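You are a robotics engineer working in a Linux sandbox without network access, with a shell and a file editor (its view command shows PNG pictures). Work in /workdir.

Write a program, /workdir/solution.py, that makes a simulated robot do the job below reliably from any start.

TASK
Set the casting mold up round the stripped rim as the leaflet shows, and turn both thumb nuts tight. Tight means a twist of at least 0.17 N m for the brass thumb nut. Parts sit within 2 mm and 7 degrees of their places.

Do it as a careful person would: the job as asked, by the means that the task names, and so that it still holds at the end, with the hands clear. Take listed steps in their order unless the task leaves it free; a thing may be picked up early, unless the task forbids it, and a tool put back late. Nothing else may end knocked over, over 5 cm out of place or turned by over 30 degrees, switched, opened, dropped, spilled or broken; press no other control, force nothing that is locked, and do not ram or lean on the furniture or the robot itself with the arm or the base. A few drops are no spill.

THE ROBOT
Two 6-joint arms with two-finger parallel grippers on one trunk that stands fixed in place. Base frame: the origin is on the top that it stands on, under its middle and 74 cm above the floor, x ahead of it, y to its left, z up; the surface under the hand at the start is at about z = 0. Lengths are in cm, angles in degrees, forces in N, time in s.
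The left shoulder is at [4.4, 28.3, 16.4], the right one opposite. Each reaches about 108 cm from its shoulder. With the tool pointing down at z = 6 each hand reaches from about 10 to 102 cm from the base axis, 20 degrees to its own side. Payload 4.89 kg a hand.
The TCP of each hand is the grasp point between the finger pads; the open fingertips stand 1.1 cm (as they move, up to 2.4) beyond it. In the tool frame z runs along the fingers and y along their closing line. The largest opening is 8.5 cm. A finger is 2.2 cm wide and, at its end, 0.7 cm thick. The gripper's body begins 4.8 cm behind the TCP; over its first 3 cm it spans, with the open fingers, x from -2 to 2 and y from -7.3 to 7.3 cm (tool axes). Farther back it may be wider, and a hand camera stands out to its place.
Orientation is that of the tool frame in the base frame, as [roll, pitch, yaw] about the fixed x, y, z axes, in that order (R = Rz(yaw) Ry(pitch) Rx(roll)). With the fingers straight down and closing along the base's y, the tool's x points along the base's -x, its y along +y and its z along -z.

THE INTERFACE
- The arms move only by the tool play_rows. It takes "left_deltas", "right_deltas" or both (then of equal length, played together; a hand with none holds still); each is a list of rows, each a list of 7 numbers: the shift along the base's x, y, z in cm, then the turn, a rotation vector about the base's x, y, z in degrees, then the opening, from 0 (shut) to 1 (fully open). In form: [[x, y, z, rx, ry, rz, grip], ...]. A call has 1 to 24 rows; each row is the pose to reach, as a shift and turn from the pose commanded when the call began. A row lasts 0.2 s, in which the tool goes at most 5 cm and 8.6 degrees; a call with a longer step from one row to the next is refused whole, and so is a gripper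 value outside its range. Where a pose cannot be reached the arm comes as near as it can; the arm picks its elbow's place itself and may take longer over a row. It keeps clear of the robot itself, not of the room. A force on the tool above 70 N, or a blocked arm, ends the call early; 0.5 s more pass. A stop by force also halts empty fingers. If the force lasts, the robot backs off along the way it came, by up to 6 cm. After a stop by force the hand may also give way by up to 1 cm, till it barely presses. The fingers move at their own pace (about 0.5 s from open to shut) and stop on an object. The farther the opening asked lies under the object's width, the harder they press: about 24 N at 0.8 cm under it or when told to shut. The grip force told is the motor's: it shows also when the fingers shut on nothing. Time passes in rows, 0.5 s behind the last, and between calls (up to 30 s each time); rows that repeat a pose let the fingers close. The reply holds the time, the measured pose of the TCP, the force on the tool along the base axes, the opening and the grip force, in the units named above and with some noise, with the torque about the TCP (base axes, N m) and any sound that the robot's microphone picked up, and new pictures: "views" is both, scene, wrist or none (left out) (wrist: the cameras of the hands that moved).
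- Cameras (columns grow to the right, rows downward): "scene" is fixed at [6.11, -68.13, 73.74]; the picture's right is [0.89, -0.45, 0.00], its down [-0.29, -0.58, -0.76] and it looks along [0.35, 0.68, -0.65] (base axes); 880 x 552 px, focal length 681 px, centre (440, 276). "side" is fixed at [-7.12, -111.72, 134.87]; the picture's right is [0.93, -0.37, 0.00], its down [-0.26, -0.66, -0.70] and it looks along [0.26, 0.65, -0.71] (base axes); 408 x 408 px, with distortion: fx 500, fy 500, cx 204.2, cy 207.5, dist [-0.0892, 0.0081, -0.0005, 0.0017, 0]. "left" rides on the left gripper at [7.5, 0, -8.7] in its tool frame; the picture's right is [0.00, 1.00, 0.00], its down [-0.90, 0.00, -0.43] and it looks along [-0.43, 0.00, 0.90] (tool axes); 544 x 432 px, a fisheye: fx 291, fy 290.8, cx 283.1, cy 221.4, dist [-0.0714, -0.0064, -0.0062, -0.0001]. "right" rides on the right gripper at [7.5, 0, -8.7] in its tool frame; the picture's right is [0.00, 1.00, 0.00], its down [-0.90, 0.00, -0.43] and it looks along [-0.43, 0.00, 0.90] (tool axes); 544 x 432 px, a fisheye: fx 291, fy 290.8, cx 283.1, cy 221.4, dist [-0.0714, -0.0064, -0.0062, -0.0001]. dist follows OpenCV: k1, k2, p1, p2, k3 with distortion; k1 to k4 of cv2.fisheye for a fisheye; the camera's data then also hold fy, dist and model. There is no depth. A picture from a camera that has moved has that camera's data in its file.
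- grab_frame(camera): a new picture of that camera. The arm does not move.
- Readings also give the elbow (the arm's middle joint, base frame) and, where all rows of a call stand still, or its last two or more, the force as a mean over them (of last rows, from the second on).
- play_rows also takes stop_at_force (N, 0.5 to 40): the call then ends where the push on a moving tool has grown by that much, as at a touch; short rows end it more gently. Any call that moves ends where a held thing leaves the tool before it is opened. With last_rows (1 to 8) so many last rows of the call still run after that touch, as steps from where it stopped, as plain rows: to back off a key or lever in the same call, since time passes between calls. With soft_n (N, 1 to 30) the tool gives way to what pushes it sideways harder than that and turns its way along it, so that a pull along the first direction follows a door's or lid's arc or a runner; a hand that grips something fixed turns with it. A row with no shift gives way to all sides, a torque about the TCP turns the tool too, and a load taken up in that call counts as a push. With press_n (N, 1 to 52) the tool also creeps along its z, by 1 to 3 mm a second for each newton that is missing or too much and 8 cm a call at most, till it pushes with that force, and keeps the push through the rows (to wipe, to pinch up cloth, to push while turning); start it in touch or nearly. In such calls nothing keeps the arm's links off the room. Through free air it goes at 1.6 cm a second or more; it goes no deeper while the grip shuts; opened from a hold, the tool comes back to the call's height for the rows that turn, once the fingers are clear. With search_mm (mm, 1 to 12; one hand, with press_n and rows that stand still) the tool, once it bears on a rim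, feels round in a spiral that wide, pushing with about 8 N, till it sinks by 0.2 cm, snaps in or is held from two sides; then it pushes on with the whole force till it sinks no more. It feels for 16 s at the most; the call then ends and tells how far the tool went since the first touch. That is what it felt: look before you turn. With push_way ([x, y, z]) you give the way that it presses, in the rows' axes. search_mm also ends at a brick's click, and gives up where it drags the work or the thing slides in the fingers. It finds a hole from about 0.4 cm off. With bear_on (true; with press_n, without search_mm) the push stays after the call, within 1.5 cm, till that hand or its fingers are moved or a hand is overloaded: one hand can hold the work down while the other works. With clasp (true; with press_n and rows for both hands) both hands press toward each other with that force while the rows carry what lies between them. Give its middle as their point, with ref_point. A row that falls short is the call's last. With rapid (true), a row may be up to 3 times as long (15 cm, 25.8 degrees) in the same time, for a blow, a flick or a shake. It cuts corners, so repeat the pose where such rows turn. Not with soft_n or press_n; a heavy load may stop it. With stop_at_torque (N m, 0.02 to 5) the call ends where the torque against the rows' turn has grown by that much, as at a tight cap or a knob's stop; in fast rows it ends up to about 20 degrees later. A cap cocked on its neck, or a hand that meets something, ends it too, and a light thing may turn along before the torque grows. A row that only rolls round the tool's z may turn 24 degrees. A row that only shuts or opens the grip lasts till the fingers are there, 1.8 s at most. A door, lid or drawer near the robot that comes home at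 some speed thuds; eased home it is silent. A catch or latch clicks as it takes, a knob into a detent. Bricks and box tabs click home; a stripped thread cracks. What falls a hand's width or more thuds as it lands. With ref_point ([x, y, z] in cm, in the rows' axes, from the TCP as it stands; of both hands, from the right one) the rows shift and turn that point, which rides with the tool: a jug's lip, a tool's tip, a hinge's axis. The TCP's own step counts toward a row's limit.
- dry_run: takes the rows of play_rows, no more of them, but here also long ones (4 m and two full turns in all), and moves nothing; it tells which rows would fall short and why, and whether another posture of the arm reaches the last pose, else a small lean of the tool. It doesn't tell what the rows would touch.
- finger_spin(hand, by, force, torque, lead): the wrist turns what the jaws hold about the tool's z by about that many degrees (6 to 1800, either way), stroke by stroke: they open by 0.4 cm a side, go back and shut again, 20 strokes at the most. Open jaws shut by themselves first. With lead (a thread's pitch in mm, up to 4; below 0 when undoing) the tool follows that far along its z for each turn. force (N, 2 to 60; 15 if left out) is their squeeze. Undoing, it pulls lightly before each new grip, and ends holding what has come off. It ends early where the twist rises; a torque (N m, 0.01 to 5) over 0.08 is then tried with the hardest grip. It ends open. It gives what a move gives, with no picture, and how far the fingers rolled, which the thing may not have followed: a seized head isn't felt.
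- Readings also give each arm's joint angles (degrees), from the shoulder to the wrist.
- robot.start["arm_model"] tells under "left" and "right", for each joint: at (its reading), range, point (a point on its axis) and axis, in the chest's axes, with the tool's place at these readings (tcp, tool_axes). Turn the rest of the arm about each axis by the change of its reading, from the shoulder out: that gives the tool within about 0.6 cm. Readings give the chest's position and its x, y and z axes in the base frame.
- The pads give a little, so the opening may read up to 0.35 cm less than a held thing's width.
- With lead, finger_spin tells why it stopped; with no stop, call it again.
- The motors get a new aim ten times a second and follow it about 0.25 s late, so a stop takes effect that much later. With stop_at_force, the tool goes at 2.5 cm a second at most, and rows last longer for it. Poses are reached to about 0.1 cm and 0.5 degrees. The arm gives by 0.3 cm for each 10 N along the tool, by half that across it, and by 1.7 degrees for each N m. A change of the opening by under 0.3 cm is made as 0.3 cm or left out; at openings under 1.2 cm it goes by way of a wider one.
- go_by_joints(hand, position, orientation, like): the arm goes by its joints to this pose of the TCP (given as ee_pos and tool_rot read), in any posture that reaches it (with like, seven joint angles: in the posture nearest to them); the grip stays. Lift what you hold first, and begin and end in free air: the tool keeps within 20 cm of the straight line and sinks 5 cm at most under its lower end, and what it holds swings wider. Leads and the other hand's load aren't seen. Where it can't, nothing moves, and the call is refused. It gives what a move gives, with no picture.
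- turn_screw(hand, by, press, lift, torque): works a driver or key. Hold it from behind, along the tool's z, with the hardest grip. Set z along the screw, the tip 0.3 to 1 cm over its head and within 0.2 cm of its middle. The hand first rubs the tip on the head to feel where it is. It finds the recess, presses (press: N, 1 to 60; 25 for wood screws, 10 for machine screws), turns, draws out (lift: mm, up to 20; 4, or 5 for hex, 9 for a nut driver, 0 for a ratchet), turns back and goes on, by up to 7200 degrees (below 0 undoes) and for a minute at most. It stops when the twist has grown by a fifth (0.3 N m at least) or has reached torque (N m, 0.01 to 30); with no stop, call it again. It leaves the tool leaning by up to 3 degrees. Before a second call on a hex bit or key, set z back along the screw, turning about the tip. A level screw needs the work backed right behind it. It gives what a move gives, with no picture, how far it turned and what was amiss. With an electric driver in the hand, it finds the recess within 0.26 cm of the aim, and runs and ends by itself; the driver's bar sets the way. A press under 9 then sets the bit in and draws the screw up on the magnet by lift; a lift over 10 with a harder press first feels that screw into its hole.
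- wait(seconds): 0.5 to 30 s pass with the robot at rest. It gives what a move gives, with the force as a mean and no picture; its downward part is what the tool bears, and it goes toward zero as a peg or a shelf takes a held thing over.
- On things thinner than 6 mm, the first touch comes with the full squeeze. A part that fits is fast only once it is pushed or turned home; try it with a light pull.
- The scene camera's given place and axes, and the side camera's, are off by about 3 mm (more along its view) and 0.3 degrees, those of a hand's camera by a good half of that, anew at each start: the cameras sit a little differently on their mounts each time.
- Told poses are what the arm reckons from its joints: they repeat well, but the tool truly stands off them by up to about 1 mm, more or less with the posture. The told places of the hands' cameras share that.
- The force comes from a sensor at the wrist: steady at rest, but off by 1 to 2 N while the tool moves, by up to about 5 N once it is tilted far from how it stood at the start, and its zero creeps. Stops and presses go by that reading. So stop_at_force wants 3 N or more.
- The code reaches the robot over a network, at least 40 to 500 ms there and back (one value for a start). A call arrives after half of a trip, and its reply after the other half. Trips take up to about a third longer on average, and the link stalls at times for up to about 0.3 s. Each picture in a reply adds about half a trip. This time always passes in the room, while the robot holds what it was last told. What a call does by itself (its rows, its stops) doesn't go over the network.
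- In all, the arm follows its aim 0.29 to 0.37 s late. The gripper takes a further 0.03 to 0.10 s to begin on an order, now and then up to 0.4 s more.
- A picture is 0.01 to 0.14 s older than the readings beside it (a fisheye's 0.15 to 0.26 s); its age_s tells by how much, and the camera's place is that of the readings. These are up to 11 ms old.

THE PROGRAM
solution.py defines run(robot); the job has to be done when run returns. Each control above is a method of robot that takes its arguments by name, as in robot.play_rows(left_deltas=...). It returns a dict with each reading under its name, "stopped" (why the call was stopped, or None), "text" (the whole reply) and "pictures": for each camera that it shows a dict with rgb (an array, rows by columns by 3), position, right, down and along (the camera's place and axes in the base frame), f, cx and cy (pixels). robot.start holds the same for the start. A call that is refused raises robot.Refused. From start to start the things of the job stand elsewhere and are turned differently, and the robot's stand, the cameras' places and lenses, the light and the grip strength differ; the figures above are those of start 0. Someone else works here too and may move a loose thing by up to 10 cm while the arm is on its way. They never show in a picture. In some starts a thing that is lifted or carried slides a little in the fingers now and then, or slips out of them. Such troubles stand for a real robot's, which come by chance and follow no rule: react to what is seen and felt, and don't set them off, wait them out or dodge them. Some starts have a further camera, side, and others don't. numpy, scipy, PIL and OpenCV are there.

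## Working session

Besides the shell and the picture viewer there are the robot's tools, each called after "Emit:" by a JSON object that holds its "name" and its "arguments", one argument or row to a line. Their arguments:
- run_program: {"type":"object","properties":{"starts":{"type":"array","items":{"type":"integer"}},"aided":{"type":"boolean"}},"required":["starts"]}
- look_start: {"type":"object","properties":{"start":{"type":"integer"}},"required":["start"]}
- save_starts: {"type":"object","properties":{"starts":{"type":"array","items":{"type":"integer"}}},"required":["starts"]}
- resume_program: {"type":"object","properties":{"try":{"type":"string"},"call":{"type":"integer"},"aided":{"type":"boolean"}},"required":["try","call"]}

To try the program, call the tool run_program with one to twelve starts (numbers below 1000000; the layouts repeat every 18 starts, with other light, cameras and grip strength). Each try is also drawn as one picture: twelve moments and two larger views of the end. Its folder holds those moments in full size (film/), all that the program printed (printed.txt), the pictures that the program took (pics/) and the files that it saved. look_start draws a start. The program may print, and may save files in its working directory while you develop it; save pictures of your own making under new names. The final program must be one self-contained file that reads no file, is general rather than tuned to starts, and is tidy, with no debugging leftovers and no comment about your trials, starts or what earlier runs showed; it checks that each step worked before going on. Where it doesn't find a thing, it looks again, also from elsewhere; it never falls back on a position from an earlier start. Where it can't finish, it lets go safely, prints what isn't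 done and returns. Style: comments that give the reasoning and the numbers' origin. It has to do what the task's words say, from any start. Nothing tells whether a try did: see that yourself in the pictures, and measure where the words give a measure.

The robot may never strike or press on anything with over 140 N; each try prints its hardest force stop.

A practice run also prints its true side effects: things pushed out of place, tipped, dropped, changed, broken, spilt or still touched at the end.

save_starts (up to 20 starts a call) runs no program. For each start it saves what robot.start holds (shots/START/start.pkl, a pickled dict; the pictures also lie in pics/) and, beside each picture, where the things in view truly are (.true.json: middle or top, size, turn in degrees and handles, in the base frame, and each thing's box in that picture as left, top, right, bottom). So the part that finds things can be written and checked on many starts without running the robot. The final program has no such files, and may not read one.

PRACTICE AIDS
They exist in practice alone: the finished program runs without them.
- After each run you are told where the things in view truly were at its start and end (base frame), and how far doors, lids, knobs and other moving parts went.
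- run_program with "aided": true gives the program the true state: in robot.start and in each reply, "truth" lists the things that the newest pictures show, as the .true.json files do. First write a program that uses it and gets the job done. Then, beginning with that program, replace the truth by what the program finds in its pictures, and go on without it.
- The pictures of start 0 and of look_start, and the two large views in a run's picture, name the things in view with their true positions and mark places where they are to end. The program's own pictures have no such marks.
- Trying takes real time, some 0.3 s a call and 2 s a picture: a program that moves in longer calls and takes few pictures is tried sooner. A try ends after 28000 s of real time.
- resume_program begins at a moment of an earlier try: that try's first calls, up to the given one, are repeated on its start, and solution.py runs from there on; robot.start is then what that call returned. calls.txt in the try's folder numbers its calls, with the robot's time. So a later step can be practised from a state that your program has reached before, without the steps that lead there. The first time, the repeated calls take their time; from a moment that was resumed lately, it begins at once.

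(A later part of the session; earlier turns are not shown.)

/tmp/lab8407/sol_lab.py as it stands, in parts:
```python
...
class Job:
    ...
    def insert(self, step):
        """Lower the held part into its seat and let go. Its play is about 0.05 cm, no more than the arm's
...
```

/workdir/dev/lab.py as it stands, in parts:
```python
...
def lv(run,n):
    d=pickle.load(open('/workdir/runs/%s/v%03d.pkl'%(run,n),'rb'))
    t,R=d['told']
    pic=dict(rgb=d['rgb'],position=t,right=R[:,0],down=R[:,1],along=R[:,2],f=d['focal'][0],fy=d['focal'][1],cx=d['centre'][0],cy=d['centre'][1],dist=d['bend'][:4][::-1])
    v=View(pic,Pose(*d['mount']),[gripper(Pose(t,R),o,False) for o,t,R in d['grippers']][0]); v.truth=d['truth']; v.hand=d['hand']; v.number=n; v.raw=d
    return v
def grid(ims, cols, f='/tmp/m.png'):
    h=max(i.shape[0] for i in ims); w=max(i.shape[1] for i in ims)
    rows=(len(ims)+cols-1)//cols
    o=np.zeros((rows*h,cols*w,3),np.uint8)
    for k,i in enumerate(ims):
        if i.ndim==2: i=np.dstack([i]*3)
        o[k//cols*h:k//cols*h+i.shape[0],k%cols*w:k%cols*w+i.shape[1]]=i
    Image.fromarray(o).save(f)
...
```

```bash
cd /workdir && awk '/== 1 dome/{exit} {print}' runs/028_start55/log.txt | cut -c1-220; echo; awk '/== 1 dome/{exit} {print}' runs/028_start59/log.txt | cut -c1-220; cat dev/lab.py
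```

```text
== 0 plate clock None view 0 cpu 0
mount left (0.04 0.12 -0.27 | -0.0 0.0 -0.1) (38.32 -4.04 0.60 | 0.1 0.0 -90.0) 0.84
bench base (38.28 -4.08 0.60 | -0.1 -0.0 -90.0) stand (30.31 22.44 0.57 | 0.0 -0.0 90.0) leaflet (51.60 -4.20 0.60 | 0.0 0.0 0.0) board x 17.6
   LONG_WALL 35.4 22.5; LONG_WALL 32.0 22.4; SHORT_WALL 28.6 22.5; SHORT_WALL 25.2 22.4; PLATE 44.6 23.6; FRAME 38.4 -22.7; CONE 11.7 -0.9; RIM 19.4 13.4 t180; NUT 25.4 -29.7; NUT 29.2 -12.5; DOME 16.2 -2.4; DOME 21.6 -6
  find 13 PLATE guesses 2 ['1.40/0.82 t0', '1.32/0.84free t1']
  part (44.62 23.64 0.53 | 0.1 0.0 -20.4) over seat inf
  grip left (44.58 23.62 2.77 | 179.7 0.1 159.8) width 5.9 5.92 [-0.4  0.1  0.8] up None
  INJECTED DROP at (38.24 -4.04 12.25 | 180.0 -0.1 90.0)
plate: dropped on purpose
== 0 plate clock 98.0 view 15 cpu 24
  base 16 (38.31 -4.05 0.59 | -0.0 0.0 -90.1) 0.82
  find 16 PLATE guesses 20 ['1.25/0.78free t50', '1.25/0.78free t50', '0.99/0.57free t46']
  base 19 (38.32 -4.04 0.61 | -0.0 -0.1 -90.1) 0.86
  find 19 PLATE guesses 30 ['1.21/0.73free t50', '1.21/0.73free t50', '1.20/0.73free t50']
  part (43.24 3.95 2.73 | -49.7 -0.2 -22.6) over seat inf
  grip left (45.56 1.39 5.52 | 139.3 -7.2 163.8) width 1.2 1.2 [1.1 2.8 0.5] up [0. 1. 0.]
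plate: the fingers didn't get it
== 0 plate clock 153.9 view 21 cpu 47
  base 22 (38.30 -4.08 0.59 | -0.0 -0.1 -90.1) 0.82
  find 22 PLATE guesses 29 ['1.20/0.73free t50', '1.20/0.73free t50', '1.20/0.72free t50']
  part (43.25 3.93 2.73 | -49.4 -0.1 -23.3) over seat inf
  grip left (46.17 1.08 5.41 | 139.7 0.0 156.5) width 1.2 1.2 [1.5 2.8 0.7] up [0. 1. 0.]
plate: the fingers didn't get it
== 0 plate clock 195.1 view 24 cpu 63
bench base (38.25 -4.13 0.60 | -0.1 -0.1 -90.2) stand (30.33 22.45 0.58 | -0.0 -0.0 89.9) leaflet (51.60 -3.80 0.60 | 0.0 0.0 0.0) board x 17.6
   LONG_WALL 35.4 22.4; LONG_WALL 32.0 22.4; SHORT_WALL 28.6 22.4; SHORT_WALL 25.2 22.4; PLATE 43.6 4.2 t49; FRAME 38.4 -22.7; CONE 11.7 -0.9; RIM 19.4 13.3; NUT 25.4 -29.7; NUT 29.2 -12.5; DOME 16.2 -2.4; DOME 21.6 -6.3
  base 32 (38.27 -4.08 0.59 | -0.1 -0.0 -90.1) 0.85
  find 32 PLATE guesses 20 ['1.21/0.73free t49', '1.21/0.73free t50', '1.21/0.73free t49']
  part (43.39 3.90 2.68 | -49.0 -0.2 -25.6) over seat inf
  grip left (44.47 0.64 6.53 | 138.3 7.9 147.7) width 1.2 1.2 [ 1.2  1.2 -1.9] up [0. 1. 0.]
plate: the fingers didn't get it
== 0 plate clock 275.4 view 34 cpu 96
  base 35 (38.28 -4.09 0.59 | 0.0 -0.1 -90.1) 0.81
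  find 35 PLATE guesses 21 ['1.18/0.72free t49', '1.18/0.72free t49', '1.18/0.71free t49']
  part (43.47 3.84 2.70 | -48.9 -0.1 -27.5) over seat inf
  grip left (45.38 0.69 5.81 | 138.3 -7.7 159.2) width 1.2 1.24 [1.4 2.  1.4] up [0. 1. 0.]
plate: the fingers didn't get it
== 0 plate clock 311.0 view 37 cpu 107
  base 38 (38.26 -4.13 0.59 | 0.0 -0.1 -90.2) 0.83
  find 38 PLATE guesses 29 ['1.22/0.75free t49', '1.22/0.75free t49', '1.22/0.75free t49']
  part (43.52 3.77 2.70 | -48.5 -0.1 -29.4) over seat inf
  grip left (45.95 0.47 5.59 | 138.3 0.1 150.8) width 1.2 1.2 [ 0.9  1.1 -1.9] up [0. 1. 0.]
plate: the fingers didn't get it
== 0 plate clock 347.9 view 40 cpu 119
bench base (38.24 -4.17 0.60 | -0.1 -0.1 -90.3) stand (30.28 22.48 0.55 | 0.0 -0.0 90.0) leaflet (51.60 -4.40 0.60 | 0.0 0.0 0.0) board x 17.6
   LONG_WALL 35.4 22.5; LONG_WALL 32.0 22.5; SHORT_WALL 28.6 22.5; SHORT_WALL 25.2 22.4; PLATE 43.9 4.1 t48; FRAME 38.4 -22.7; CONE 11.7 -0.8; RIM 19.4 13.4; NUT 25.4 -29.7; NUT 29.2 -12.5; DOME 21.6 -6.2; DOME 16.2 -2.4
  base 48 (38.22 -4.11 0.58 | -0.1 -0.0 -90.3) 0.84
  find 48 PLATE guesses 35 ['1.20/0.72free t48', '1.19/0.72free t48', '1.19/0.72free t48']
  part (43.68 3.74 2.64 | -47.3 -0.1 -31.3) over seat inf
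  grip left (45.70 -0.05 6.04 | 137.3 -0.1 148.9) width 1.2 1.2 [ 1.2  1.7 -1.8] up [0. 1. 0.]
plate: the fingers didn't get it
== 0 plate clock 429.1 view 50 cpu 152
  base 51 (38.25 -4.12 0.59 | 0.0 -0.1 -90.2) 0.82
  find 51 PLATE guesses 26 ['1.22/0.75free t47', '1.22/0.75free t47', '1.22/0.75free t47']
  part (43.91 3.60 2.63 | -46.7 -0.2 -35.1) over seat inf
  grip left (45.25 -0.88 6.62 | 136.9 0.2 144.8) width 1.2 1.2 [ 1.2  1.2 -2.1] up [0. 1. 0.]
  put down (44.66 12.51 3.55 | 90.0 -0.0 145.0) tool (48.02 10.89 8.43 | 180.0 0.1 145.0) picky False
  touched at 1.01 1.2 [ 1.1 -0.1  0.2]
== 0 plate clock 513.4 view 53 cpu 172
  find 54 PLATE guesses 25 ['1.16/0.66 t90', '1.16/0.66 t90', '1.16/0.66 t90']
  part (45.47 12.46 3.53 | -89.9 0.0 -36.0) over seat inf
  grip left (44.61 13.84 8.01 | -179.9 34.9 144.2) width 1.2 1.2 [ 1.4 -0.6  0. ] up [1. 0. 0.]
  put down (44.76 14.55 5.55 | 114.0 -90.0 0.0) tool (40.91 12.18 7.05 | -180.0 -55.1 24.0) picky True
  touched at -0.09 1.2 [ 2.7  1.1 -2. ]
== 0 plate clock 556.6 view 56 cpu 181
  find 57 PLATE guesses 14 ['1.17/0.72 t90', '1.17/0.72 t90', '1.17/0.72 t90']
  part (44.26 13.43 5.54 | -166.0 89.9 132.9) over seat inf
  grip left (45.47 11.22 6.46 | -179.7 -44.9 119.0) width 5.9 5.92 [ 0.3  1.8 -0.1] up [0. 0. 1.]
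  put down (45.00 17.00 0.60 | -0.0 0.0 28.9) tool (44.19 16.56 3.12 | -180.0 45.2 -151.1) picky True
plate: the left hand: stopped in row 18 (left hand): the held thing left the tool; the commanded pose is now the measured one
== 0 plate clock 590.7 view 59 cpu 185
  find 60 PLATE guesses 3 ['1.51/0.90 t0', '1.41/0.90free t0']
  find 63 PLATE guesses 2 ['1.40/0.80 t0', '1.30/0.80free t0']
  part (41.41 14.14 0.53 | 0.1 0.0 -13.3) over seat inf
  grip left (41.42 14.11 2.76 | -179.9 -0.2 166.4) width 5.9 5.92 [-0.5  0.6  0.3] up None
  in hand 66 [-0.04  0.05  0.03] tilt 0.6 ['155/221', '88/221', '91/230', '83/230']
  base 66 (38.28 -4.18 0.60 | 0.0 -0.1 -90.3) 0.85
  down [ 0.01 -0.04  0.07] short -0.07 (38.18 -4.15 3.99 | 180.0 -0.4 89.8)
== 0 plate clock 632.0 view 66 cpu 187
  base 67 (38.26 -4.20 0.60 | -0.0 -0.0 -90.3) 0.85
  find 67 PLATE guesses 2 ['1.39/0.80 t1', '1.39/0.80 t1']
  part (38.21 -4.17 1.69 | 0.5 0.2 -90.2) over seat 0.11

== 0 plate clock None view 0 cpu 0
mount left (-0.06 0.06 -0.07 | 0.1 -0.0 -0.2) (38.29 -4.00 0.60 | 0.1 0.1 -89.9) 0.86
bench base (38.28 -3.99 0.60 | -0.1 -0.0 -89.9) stand (30.25 22.47 0.63 | -0.0 -0.0 90.1) leaflet (51.40 -3.20 0.60 | 0.0 0.0 0.0) board x 17.6
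   LONG_WALL 35.3 22.5; LONG_WALL 31.9 22.5; SHORT_WALL 28.5 22.5; SHORT_WALL 25.1 22.5; PLATE 42.9 20.9; FRAME 38.8 -27.9; CONE 16.1 22.1 t80; RIM 29.7 -5.6 t180; NUT 29.8 -21.6; NUT 17.9 -7.2; DOME 24.7 -21.7; DOME 14.
  find 13 PLATE guesses 2 ['1.46/0.85 t0', '1.35/0.85free t0']
  part (42.95 20.88 0.51 | -0.1 0.0 -177.8) over seat inf
  grip left (42.98 20.83 2.73 | 179.9 -0.1 -177.8) width 5.9 5.92 [-0.7 -1.1  1.1] up None
  INJECTED DROP at (38.64 -1.93 12.21 | 179.7 0.2 -97.2)
plate: dropped on purpose
== 0 plate clock 104.1 view 15 cpu 31
  base 16 (38.31 -3.99 0.56 | 0.0 0.1 -89.8) 0.82
  find 16 PLATE guesses 21 ['1.24/0.76free t54', '1.23/0.76free t54', '1.22/0.75free t54']
  base 19 (38.32 -3.99 0.56 | 0.0 0.1 -89.9) 0.87
  find 19 PLATE guesses 31 ['1.22/0.74free t55', '1.21/0.73free t55', '1.21/0.73free t55']
  part (34.99 4.63 2.92 | 54.5 -0.4 -152.9) over seat inf
  grip left (30.08 1.78 4.52 | 135.3 34.6 177.3) width 1.2 1.2 [-1.3 -0.6 -1.2] up [1. 0. 0.]
plate: the fingers didn't get it
== 0 plate clock 155.0 view 21 cpu 51
  base 22 (38.33 -4.02 0.57 | 0.1 0.1 -89.8) 0.89
  find 22 PLATE guesses 20 ['1.16/0.68free t55', '1.16/0.68free t55', '1.16/0.68free t55']
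  part (34.94 4.58 2.90 | 54.2 0.3 -153.0) over seat inf
  grip left (30.37 0.96 5.57 | 134.3 35.4 176.6) width 1.2 1.2 [-0.6 -0.7 -2. ] up [1. 0. 0.]
plate: the fingers didn't get it
== 0 plate clock 191.1 view 24 cpu 62
bench base (38.31 -4.02 0.62 | 0.0 -0.0 -89.8) stand (30.24 22.49 0.64 | -0.0 -0.0 90.1) leaflet (51.60 -3.80 0.60 | 0.0 0.0 0.0) board x 17.8
   LONG_WALL 35.3 22.5; LONG_WALL 31.9 22.5; SHORT_WALL 28.6 22.5; SHORT_WALL 25.1 22.5; PLATE 34.7 5.0 t54; FRAME 38.8 -27.9; CONE 16.0 22.0 t80; RIM 29.7 -5.6; NUT 29.8 -21.6; NUT 17.9 -7.2; DOME 24.7 -21.7; DOME 14.4 
  base 32 (38.35 -4.05 0.59 | 0.0 0.1 -89.7) 0.87
  find 32 PLATE guesses 32 ['1.19/0.70free t54', '1.19/0.70free t54', '1.18/0.69free t54']
  part (34.91 4.55 2.88 | 53.7 0.2 -152.9) over seat inf
  grip left (30.73 0.50 6.21 | 133.8 35.0 176.4) width 1.2 1.2 [-0.3 -0.4 -1.6] up [1. 0. 0.]
plate: the fingers didn't get it
== 0 plate clock 275.5 view 34 cpu 100
  base 35 (38.36 -4.03 0.60 | 0.1 0.1 -89.7) 0.89
  find 35 PLATE guesses 30 ['1.15/0.67free t55', '1.15/0.67free t55', '1.15/0.66free t55']
  part (34.85 4.51 2.94 | 54.3 -0.2 -152.6) over seat inf
  grip left (29.70 1.19 4.81 | 134.6 34.8 177.5) width 1.2 1.2 [-0.7 -0.8 -2.4] up [1. 0. 0.]
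plate: the fingers didn't get it
== 0 plate clock 311.4 view 37 cpu 111
  base 38 (38.35 -4.03 0.58 | 0.1 0.1 -89.7) 0.88
  find 38 PLATE guesses 16 ['1.18/0.70free t54', '1.18/0.69free t54', '1.18/0.69free t54']
  part (34.70 4.49 2.86 | 53.4 -0.1 -152.1) over seat inf
  grip left (30.38 0.05 6.49 | 133.8 34.5 177.0) width 1.2 1.2 [-0.6 -0.5 -2. ] up [1. 0. 0.]
plate: the fingers didn't get it
== 0 plate clock 343.5 view 40 cpu 118
bench base (38.31 -4.03 0.61 | 0.0 0.0 -89.7) stand (30.24 22.47 0.61 | 0.0 0.0 90.2) leaflet (51.60 -4.20 0.60 | 0.0 0.0 0.0) board x 17.8
   LONG_WALL 35.4 22.6; LONG_WALL 31.9 22.5; SHORT_WALL 28.5 22.5; SHORT_WALL 25.1 22.5; PLATE 34.2 4.9 t51; FRAME 38.8 -27.9; CONE 16.1 21.5 t80; RIM 29.7 -5.6; NUT 29.7 -21.6; NUT 17.9 -7.2; DOME 24.7 -21.7; DOME 14.4 
  base 48 (38.34 -4.04 0.60 | 0.0 0.1 -89.7) 0.86
  find 48 PLATE guesses 34 ['1.21/0.73free t51', '1.19/0.71free t51', '1.17/0.69free t51']
  part (34.38 4.50 2.80 | 50.8 0.3 -149.8) over seat inf
  grip left (29.59 0.59 4.90 | 135.0 26.6 -173.8) width 1.2 1.2 [-0.1  0.6 -0.4] up [1. 0. 0.]
plate: the fingers didn't get it
== 0 plate clock 429.4 view 50 cpu 156
  base 51 (38.35 -4.03 0.58 | 0.0 0.1 -89.7) 0.86
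  find 51 PLATE guesses 28 ['1.17/0.69free t50', '1.17/0.68free t50', '1.16/0.68free t50']
  part (34.14 4.50 2.74 | 49.5 -0.2 -146.4) over seat inf
  grip left (31.73 -0.51 7.00 | 133.6 25.5 -170.9) width 1.2 1.2 [-0.2 -1.1 -1.5] up [1. 0. 0.]
  put down (24.93 3.40 5.55 | -97.0 -90.0 0.0) tool (30.04 3.38 10.34 | -180.0 -55.1 173.0) picky True
  touched at -0.18 1.2 [-0.2 -1.5  4.7]
== 0 plate clock 477.2 view 53 cpu 165
  find 54 PLATE guesses 16 ['1.25/0.71 t90', '1.25/0.71 t90', '1.24/0.69 t90']
  part (23.53 3.97 5.57 | 120.3 -90.0 140.5) over seat inf
  grip left (23.90 6.30 6.65 | -180.0 -49.8 -99.2) width 5.9 5.92 [1.2 1.7 6.7] up [0. 0. 1.]
  put down (24.00 6.00 0.60 | -0.0 -0.0 -159.3) tool (22.99 5.62 2.96 | 180.0 40.2 -159.3) picky True
  touched at 0.03 5.92 [-0.5 -0.2 -3.1]
== 0 plate clock 523.4 view 56 cpu 169
  find 57 PLATE guesses 2 ['1.41/0.80 t0', '1.31/0.80free t1']
  part (24.01 6.03 0.53 | -0.1 0.0 -159.1) over seat inf
  grip left (23.98 6.04 2.75 | 179.9 -0.1 -159.1) width 5.9 5.92 [-0.1 -0.4  0.4] up None
  in hand 60 [-0.01  0.02 -0.04] tilt 0.3 ['154/221', '92/221', '69/222', '48/230']
  base 60 (38.33 -4.04 0.59 | 0.1 0.1 -89.8) 0.83
  down [-0.03 -0.01  0.01] short -0.01 (38.36 -4.04 3.96 | 179.9 -0.1 -89.9)
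== 0 plate clock 556.3 view 60 cpu 170
  base 61 (38.32 -4.04 0.58 | 0.0 0.1 -89.7) 0.83
  find 61 PLATE guesses 2 ['1.42/0.82 t0', '1.42/0.81 t0']
  part (38.35 -4.05 1.73 | 0.1 -0.1 -89.8) over seat 0.04
import sys, pickle, glob, types, os
os.environ["OMP_NUM_THREADS"]=os.environ["OPENBLAS_NUM_THREADS"]="1"
sys.path.insert(0,'/workdir/dev')
from PIL import Image
_src=''.join(open(f).read() for f in sorted(glob.glob('/workdir/src/[a-y]_*.py')))+open('/workdir/src/z_debug.py').read()
os.makedirs("/tmp/lab%d"%os.getpid(),exist_ok=True); open("/tmp/lab%d/sol_lab.py"%os.getpid(),"w").write(_src); sys.path.insert(0,"/tmp/lab%d"%os.getpid())
from sol_lab import *
import sol_lab as S
def lv(run,n):
    d=pickle.load(open('/workdir/runs/%s/v%03d.pkl'%(run,n),'rb'))
    t,R=d['told']
    pic=dict(rgb=d['rgb'],position=t,right=R[:,0],down=R[:,1],along=R[:,2],f=d['focal'][0],fy=d['focal'][1],cx=d['centre'][0],cy=d['centre'][1],dist=d['bend'][:4][::-1])
    v=View(pic,Pose(*d['mount']),[gripper(Pose(t,R),o,False) for o,t,R in d['grippers']][0]); v.truth=d['truth']; v.hand=d['hand']; v.number=n; v.raw=d
    return v
def grid(ims, cols, f='/tmp/m.png'):
    h=max(i.shape[0] for i in ims); w=max(i.shape[1] for i in ims)
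    rows=(len(ims)+cols-1)//cols
    o=np.zeros((rows*h,cols*w,3),np.uint8)
    for k,i in enumerate(ims):
        if i.ndim==2: i=np.dstack([i]*3)
        o[k//cols*h:k//cols*h+i.shape[0],k%cols*w:k%cols*w+i.shape[1]]=i
    Image.fromarray(o).save(f)
def shot(v,P,half,out=360,bodies=(),others=(),gamma=0.7):
    q=v.project(np.array(P,float)); k=2*half/out
    M=np.array([[k,0,q[0]-half],[0,k,q[1]-half]])
    im=cv2.warpAffine(v.image,M,(out,out),flags=cv2.INTER_CUBIC|cv2.WARP_INVERSE_MAP)
    im=np.ascontiguousarray((255*(np.clip(im,0,255)/255)**gamma).astype(np.uint8))
    for b in bodies:
        p,px,n=v.edges(b,[o for o in (*bodies,*others) if o is not b])
        if len(p)<1: continue
        off,st=v.nearest_edge(px,n,1.5)
        for a,o,s in zip(px,off,st):
            cv2.circle(im,tuple(((a-q+half)/k).round().astype(int).tolist()),1,(0,255,0) if abs(o)<0.8 and s>2.5 else (255,0,255),-1)
    cv2.putText(im,str(getattr(v,'number','')),(3,14),0,0.5,(255,255,255),1)
    return im

NAMES = {'green pattern plate': 'PLATE', 'stripped master rim': 'RIM', 'red pouring cone': 'CONE', 'yellow register dome': 'DOME', 'long mold wall': 'LONG_WALL',
        'short mold wall': 'SHORT_WALL', 'black clamp frame': 'FRAME', 'brass thumb nut': 'NUT', 'mold base': 'BASE', 'slotted wall stand': 'STAND'}
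def survey(start, run='006'):
    vs=[]; truth=[]
    for k in range(3):
        for h in ('left','right'):
            d=pickle.load(open('/workdir/runs/%s_start%d/s%d_%s.pkl'%(run,start,k,h),'rb'))
            r=d['reading'] if 'reading' in d else d
            g=[gripper(Pose(r[n+'_ee_pos'],Rotation.from_euler('xyz',r[n+'_tool_rot'],degrees=True).as_matrix()),r[n+'_width'],False) for n in (h,)][0]
            vs.append(View(d,Pose(),g)); vs[-1].hand=h
            for t in d['truth']:
                if not any(t['name']==u['name'] and np.linalg.norm(np.array(t['centre'])-u['centre'])<0.5 for u in truth): truth.append(t)
    return vs,truth
```

```bash
cd /workdir && grep -n "" runs/028_start55/trace.txt | awk -F: '$1>24 && $1<50' | cut -d: -f2- | cut -c1-300; python3 - <<'P'
import sys; sys.path.insert(0,'dev')
from lab import *
ims=[]
for run,ns in (('028_start55',(19,20,21)),('028_start57',(113,119,129,135,141,159))):
    for n in ns:
        v=lv(run,n); im=(255*(v.image/255)**0.8).astype(np.uint8).copy(); cv2.putText(im,f'{run[-2:]} {n}',(3,14),0,0.5,(255,255,255),1); ims.append(im)
grid(ims,3)
P
```

```text
25 99.8 left play_rows {'left_deltas': 1} (38.27 -4.03 15.98 | 180.0 -0.1 90.0) 4.96 [-0.3  0.5 -0.6] []
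26 102.4 left play_rows {'left_deltas': 7, 'views': 'wrist'} (45.28 -4.06 18.79 | 180.0 0.4 90.0) 8.53 [ 0.1  0.  -0.2] []
27 105.0 left play_rows {'left_deltas': 6, 'views': 'wrist'} (38.26 -12.06 18.82 | 179.9 0.4 90.0) 8.53 [0.1 0.6 0.1] []
28 107.5 left play_rows {'left_deltas': 6, 'views': 'wrist'} (31.29 -4.04 18.80 | 179.9 0.4 90.0) 8.53 [ 0.3 -0.2 -0.3] []
29 116.9 left play_rows {'left_deltas': 6, 'views': 'wrist'} (36.78 2.51 12.63 | -179.9 0.4 106.0) 8.53 [0.1 0.5 0. ] []
30 119.4 left play_rows {'left_deltas': 6, 'views': 'wrist'} (45.66 -3.27 12.58 | -179.9 0.4 106.0) 8.53 [-0.5  0.5 -0.2] []
31 122.4 left play_rows {'left_deltas': 8, 'views': 'wrist'} (50.20 6.36 14.64 | -179.9 0.4 106.0) 8.53 [ 0.3 -0.1 -0.3] []
32 143.5 left play_rows {'left_deltas': 20} (44.26 -1.67 9.31 | 139.3 -7.3 163.8) 2.2 [ 0.6  1.7 -0.8] []
33 148.1 left play_rows {'left_deltas': 18, 'stop_at_force': 4} (45.56 1.39 5.49 | 139.4 -7.3 163.8) 2.2 [ 0.6  1.4 -1.2] []
34 149.6 left play_rows {'left_deltas': 2} (45.56 1.39 5.52 | 139.3 -7.2 163.8) 1.2 [1.1 2.8 0.5] []
35 151.0 left play_rows {'left_deltas': 4, 'stop_at_force': 8} (45.49 1.33 5.58 | 139.2 -7.3 163.6) 1.2 [ 0.6  1.8 -1.2] ["stopped in row 3 (left hand): the force on the tool changed by as much as was asked; the commanded pose now lies on the row's line, as far along as the tool got"]
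36 152.5 left play_rows {'left_deltas': 2} (45.51 1.35 5.58 | 139.2 -7.3 163.6) 2.16 [ 0.8  2.1 -1.3] []
37 153.9 left play_rows {'left_deltas': 2} (44.29 -1.67 9.31 | 139.7 -7.2 164.0) 2.16 [ 1.   1.9 -1.3] []
38 155.2 left play_rows {'left_deltas': 2} (44.30 -1.74 15.89 | 139.6 -7.5 163.9) 2.16 [ 0.4  1.6 -1.7] []
39 158.9 left play_rows {'left_deltas': 12, 'views': 'wrist'} (43.25 -2.64 12.71 | 180.0 0.1 178.3) 8.48 [-0.2  0.2  0.2] []
40 161.4 left play_rows {'left_deltas': 6, 'views': 'wrist'} (51.44 4.11 12.72 | -179.8 -0.1 178.3) 8.53 [-0.3 -0.1  0.1] []
41 163.9 left play_rows {'left_deltas': 6, 'views': 'wrist'} (43.73 11.36 12.71 | -179.8 0.0 178.3) 8.53 [0.3 0.1 0.2] []
42 184.1 left play_rows {'left_deltas': 15} (44.85 -1.94 9.18 | 139.8 0.0 156.6) 2.16 [ 1.1  1.6 -1. ] []
43 188.7 left play_rows {'left_deltas': 18, 'stop_at_force': 4} (46.17 1.07 5.37 | 139.9 0.1 156.6) 2.16 [ 1.3  1.5 -1.1] []
44 190.2 left play_rows {'left_deltas': 2} (46.17 1.08 5.41 | 139.7 0.0 156.5) 1.2 [1.5 2.8 0.7] []
45 191.7 left play_rows {'left_deltas': 4, 'stop_at_force': 8} (46.16 0.89 5.71 | 139.5 -0.3 156.1) 1.2 [ 3.4 -0.7  2.9] ["stopped in row 4 (left hand): the force on the tool changed by as much as was asked; the commanded pose now lies on the row's line, as far along as the tool got"]
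46 193.7 left play_rows {'left_deltas': 2} (46.16 0.91 5.67 | 139.4 -0.4 156.0) 2.16 [ 1.1  1.8 -1.5] []
47 195.1 left play_rows {'left_deltas': 2} (44.80 -1.76 8.99 | 139.7 0.4 156.8) 2.16 [ 0.8  2.1 -2.1] []
48 196.4 left play_rows {'left_deltas': 2} (44.81 -1.78 15.81 | 139.8 0.4 156.9) 2.16 [ 0.9  2.  -2. ] []
49 198.0 left play_rows {'left_deltas': 3} (44.82 -1.80 24.80 | 139.8 0.4 156.9) 8.53 [ 1.   1.6 -2. ] []
```

View /tmp/m.png

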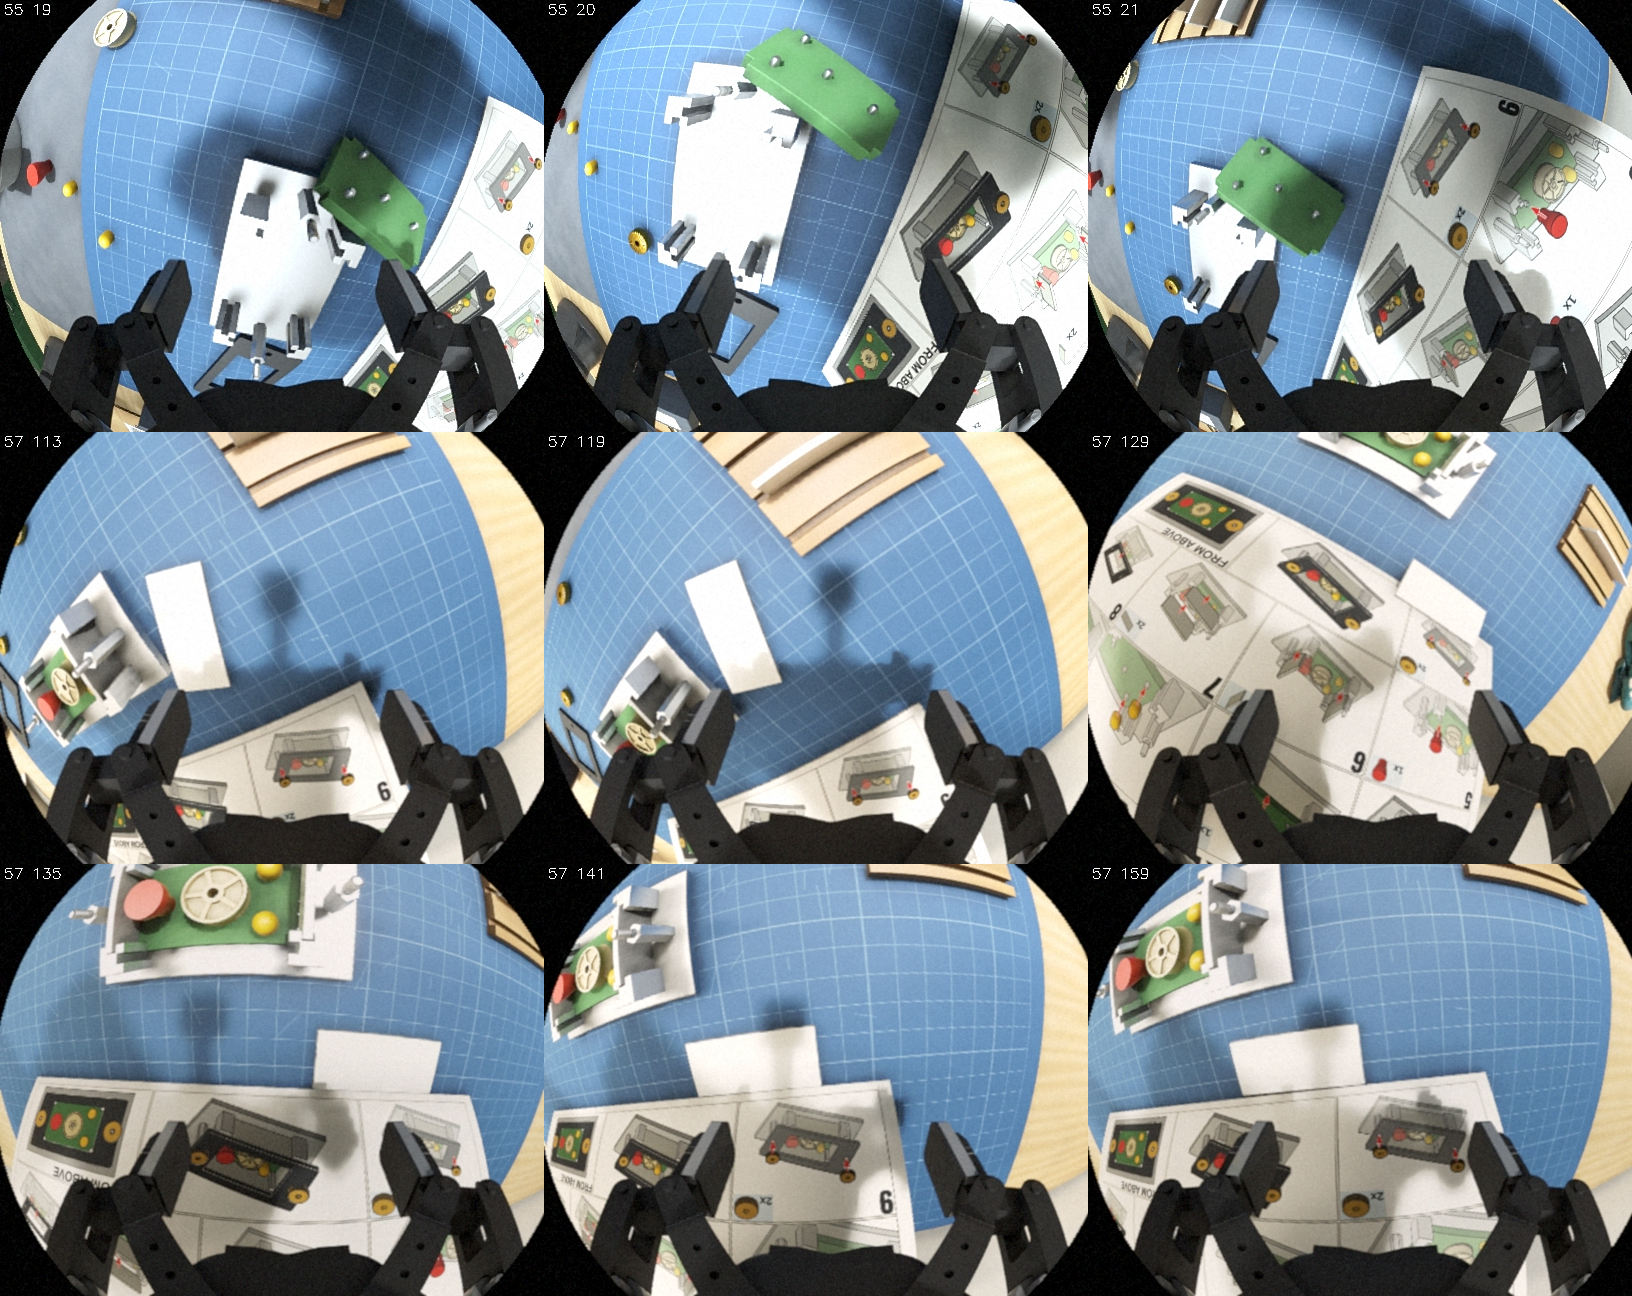

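```bash
cd /workdir && awk '$2>790 && $2<870 && $1 ~ /^[0-9]+$/' runs/028_start57/trace.txt | cut -c1-260; sed -n 1,60p dev/l45.py; ls runs/028_start57/state_1[3-5]*
```

```text
229 791.7 right play_rows {'right_deltas': 4, 'views': 'wrist'} (44.84 8.87 11.01 | -179.9 -0.3 150.3) 8.51 [-0.9  0.1 -0.3] []
230 794.5 right play_rows {'right_deltas': 6, 'views': 'wrist'} (48.26 -1.26 11.01 | -179.9 -0.3 150.3) 8.51 [-0.7  0.  -0.2] []
231 797.1 right play_rows {'right_deltas': 6, 'views': 'wrist'} (37.88 -3.24 10.99 | -179.9 -0.3 150.3) 8.51 [-0.3  0.  -0.3] []
232 802.7 right play_rows {'right_deltas': 14} (36.67 4.60 4.18 | -179.7 35.0 159.0) 5.4 [-1.7 -1.8  1.2] []
233 804.7 right play_rows {'right_deltas': 5, 'stop_at_force': 4} (36.68 4.59 3.23 | -179.7 34.9 159.0) 5.4 [-1.8 -1.5  1.4] []
234 806.9 right play_rows {'right_deltas': 2} (36.68 4.60 3.25 | -179.7 34.9 159.0) 4.41 [-1.9 -1.2  1.4] []
235 808.6 right play_rows {'right_deltas': 4, 'stop_at_force': 8} (36.67 4.59 4.20 | -179.7 34.9 159.0) 4.41 [-1.8 -2.1  0.8] []
236 819.0 right play_rows {'right_deltas': 22} (36.68 4.61 14.97 | 179.8 32.8 158.0) 3.5 [-1.8 -1.9  0.5] ['stopped in row 5 (right hand): the held thing left the tool; the commanded pose is now the measured one']
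237 820.2 right play_rows {'right_deltas': 1} (36.70 4.61 16.06 | 179.8 32.7 158.0) 3.5 [-1.6 -2.2  0.5] []
238 824.4 right play_rows {'right_deltas': 14, 'views': 'wrist'} (36.72 -2.61 19.86 | 179.9 -0.1 140.3) 8.51 [-0.8  0.2 -0.3] []
239 827.1 right play_rows {'right_deltas': 6, 'views': 'wrist'} (47.39 -2.30 19.91 | 179.9 -0.1 140.4) 8.51 [-1.1 -0.3  0. ] []
240 829.8 right play_rows {'right_deltas': 6, 'views': 'wrist'} (45.68 8.14 19.89 | 179.9 -0.1 140.4) 8.51 [-0.6 -0.1 -0.3] []
241 834.9 right play_rows {'right_deltas': 6, 'views': 'wrist'} (41.96 9.84 11.05 | -179.9 -0.1 142.5) 8.51 [-0.5  0.   0.1] []
242 837.6 right play_rows {'right_deltas': 6, 'views': 'wrist'} (44.06 -0.56 10.99 | -179.9 -0.1 142.5) 8.51 [-1.   0.5 -0.4] []
243 840.3 right play_rows {'right_deltas': 6, 'views': 'wrist'} (33.44 -1.30 10.99 | -179.9 -0.1 142.5) 8.51 [-0.6  0.  -0.4] []
244 846.0 right play_rows {'right_deltas': 13} (36.47 4.82 4.26 | -179.8 35.2 158.6) 5.43 [-1.6 -2.   1.5] []
245 847.9 right play_rows {'right_deltas': 5, 'stop_at_force': 4} (36.46 4.84 3.23 | -179.8 35.2 158.6) 5.43 [-1.6 -2.1  1.5] []
246 850.1 right play_rows {'right_deltas': 2} (36.45 4.84 3.27 | -179.8 35.2 158.6) 4.41 [-1.6 -2.4  1.6] []
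247 851.9 right play_rows {'right_deltas': 4, 'stop_at_force': 8} (36.47 4.85 4.28 | -179.8 35.2 158.6) 4.41 [-1.7 -1.9  0.9] []
248 860.4 right play_rows {'right_deltas': 22} (39.49 6.77 9.30 | -179.8 -0.1 -131.4) 4.41 [-1.   0.2 -0.3] []
249 865.8 right play_rows {'right_deltas': 22} (42.79 8.87 9.35 | -178.0 -49.2 -24.2) 4.41 [-1.8 -2.2  1.7] []
250 867.4 right play_rows {'right_deltas': 3} (42.81 8.88 8.36 | -179.9 -54.9 -21.6) 3.04 [-2.  -2.6  1.7] ['stopped in row 3 (right hand): the held thing left the tool; the commanded pose is now the measured one']
251 868.8 right play_rows {'right_deltas': 2} (42.81 8.85 16.00 | -179.9 -54.9 -21.6) 3.46 [-1.7 -2.2  1.7] []
# planner stress test: flat parts leaning on the mold, any part lying near it
from lab import *
import time
start=pickle.load(open('../shots/5/start.pkl','rb'))
class Mock:
    Refused=KeyError
    def __init__(s): s.start=dict(start); s.n=0; s.width=0
    def dry_run(s,**k): s.n+=1; return {'text':'ok'}
    def play_rows(s,**k):
        name='left' if 'left_deltas' in k else 'right'; rows=k[name+'_deltas']; h=s.job.hand
        r=rows[-1]; p=Pose(h.aim.t+r[:3],turn(r[3:6])@h.aim.R)
        w=r[6]*FULL_OPEN; w=max(w,s.width) if s.width else w
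        return {name+'_ee_pos':p.t,name+'_tool_rot':Rotation.from_matrix(p.R).as_euler('xyz',degrees=True),name+'_width':w,'stopped':None,'text':'','clock':0}
CONFIG['quiet']=1; S.log=lambda *a:0; S.log_call=lambda *a:0
def states(run):
    out={}
    for f in sorted(glob.glob('/workdir/runs/%s/state_*.pkl'%run)):
        d=pickle.load(open(f,'rb'))
        if d['base']: out.setdefault(len(d['placed']),d)
    return out
def gap(part,things): return clearance([part],things,0.3)
def leaning(shape,things,rng,base):
    for _ in range(200):
        # an edge on the board, the part upright on it, then let it fall about that edge
        R0=turn(rng.uniform(0,360)*Z)@[turn(90*X),turn(-90*X),turn(90*Y),turn(-90*Y)][rng.choice(4,p=[.35,.35,.15,.15])]
        if shape in WALLS: R0=turn(rng.uniform(0,360)*Z)@[np.eye(3),turn(90*Y)][rng.choice(2,p=[.7,.3])]
        at=base.middle*(1,1,0)+np.array([rng.uniform(-11,11),rng.uniform(-14,14),0])
        part=resting(shape,R0,at,BOARD_THICK+0.02)
        if gap(part,things)<0.015: continue
        n=R0[:,1 if shape in WALLS else 2]*rng.choice((-1,1)); axis=np.cross(Z,n); pts=part.points(); low=pts[pts[:,2]<pts[:,2].min()+.01]; pivot=low[np.argmax(low@n)]
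        for a in range(2,88,2):
            p=Body(shape,part.pose.turned(turn(a*axis),pivot))
            if gap(p,things)<0.0:
                if a>15: return Body(shape,part.pose.turned(turn((a-1)*axis),pivot))
                break
def lying(shape,things,rng,b):
    for _ in range(200):
        ups=KINDS[shape].ups; up=ups[rng.integers(len(ups))]
        if shape in WALLS: up=Y
        if shape in (PLATE,FRAME): up=Z*rng.choice((-1,1))
        R=turn(rng.uniform(0,360)*Z)@swing(up,Z); at=b.base.middle*(1,1,0)+np.array([rng.uniform(-11,8),rng.uniform(-13,13),0])
        part=resting(shape,R,at,max(b.floors(at))+0.02)
        if len(b.floors(at))==1 and gap(part,things)>0.0 and clearance([part],b.things(b.board),1.5,50)<1.5: return part
if __name__=='__main__':
  mode=sys.argv[1]; rng=np.random.default_rng(1); sts=states('019_start0')
  for step in map(int,sys.argv[2].split(',')):
    res=[]
    for k in range(int(sys.argv[3])):
        rob=Mock(); job=rob.job=Job(rob); b=job.bench; load_bench(b,sts[step]); shape=STEPS[step][0]
        b.loose.remove(next(p for p in b.loose if p.shape is shape))
        job.hand.aim=Pose((32,0,16),pointing(0)); job.hand.opening=FULL_OPEN; job.change_hands=lambda:0
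        part=leaning(shape,b.things(),rng,b.base) if mode=='lean' else lying(shape,b.things(),rng,b)
        if not part: continue
        b.loose.append(part); first=part; chain=''
        for _ in range(5):
            try:
                choice=job.choose_hold(part)
                if not choice:
                    t0=time.time(); ps=list(itertools.islice(job.pushes(part),1))
                    if not ps: raise Trouble('123456789stuck')
runs/028_start57/state_131.pkl
runs/028_start57/state_137.pkl
runs/028_start57/state_140.pkl
runs/028_start57/state_143.pkl
runs/028_start57/state_146.pkl
runs/028_start57/state_149.pkl
runs/028_start57/state_152.pkl
runs/028_start57/state_155.pkl
runs/028_start57/state_158.pkl
```

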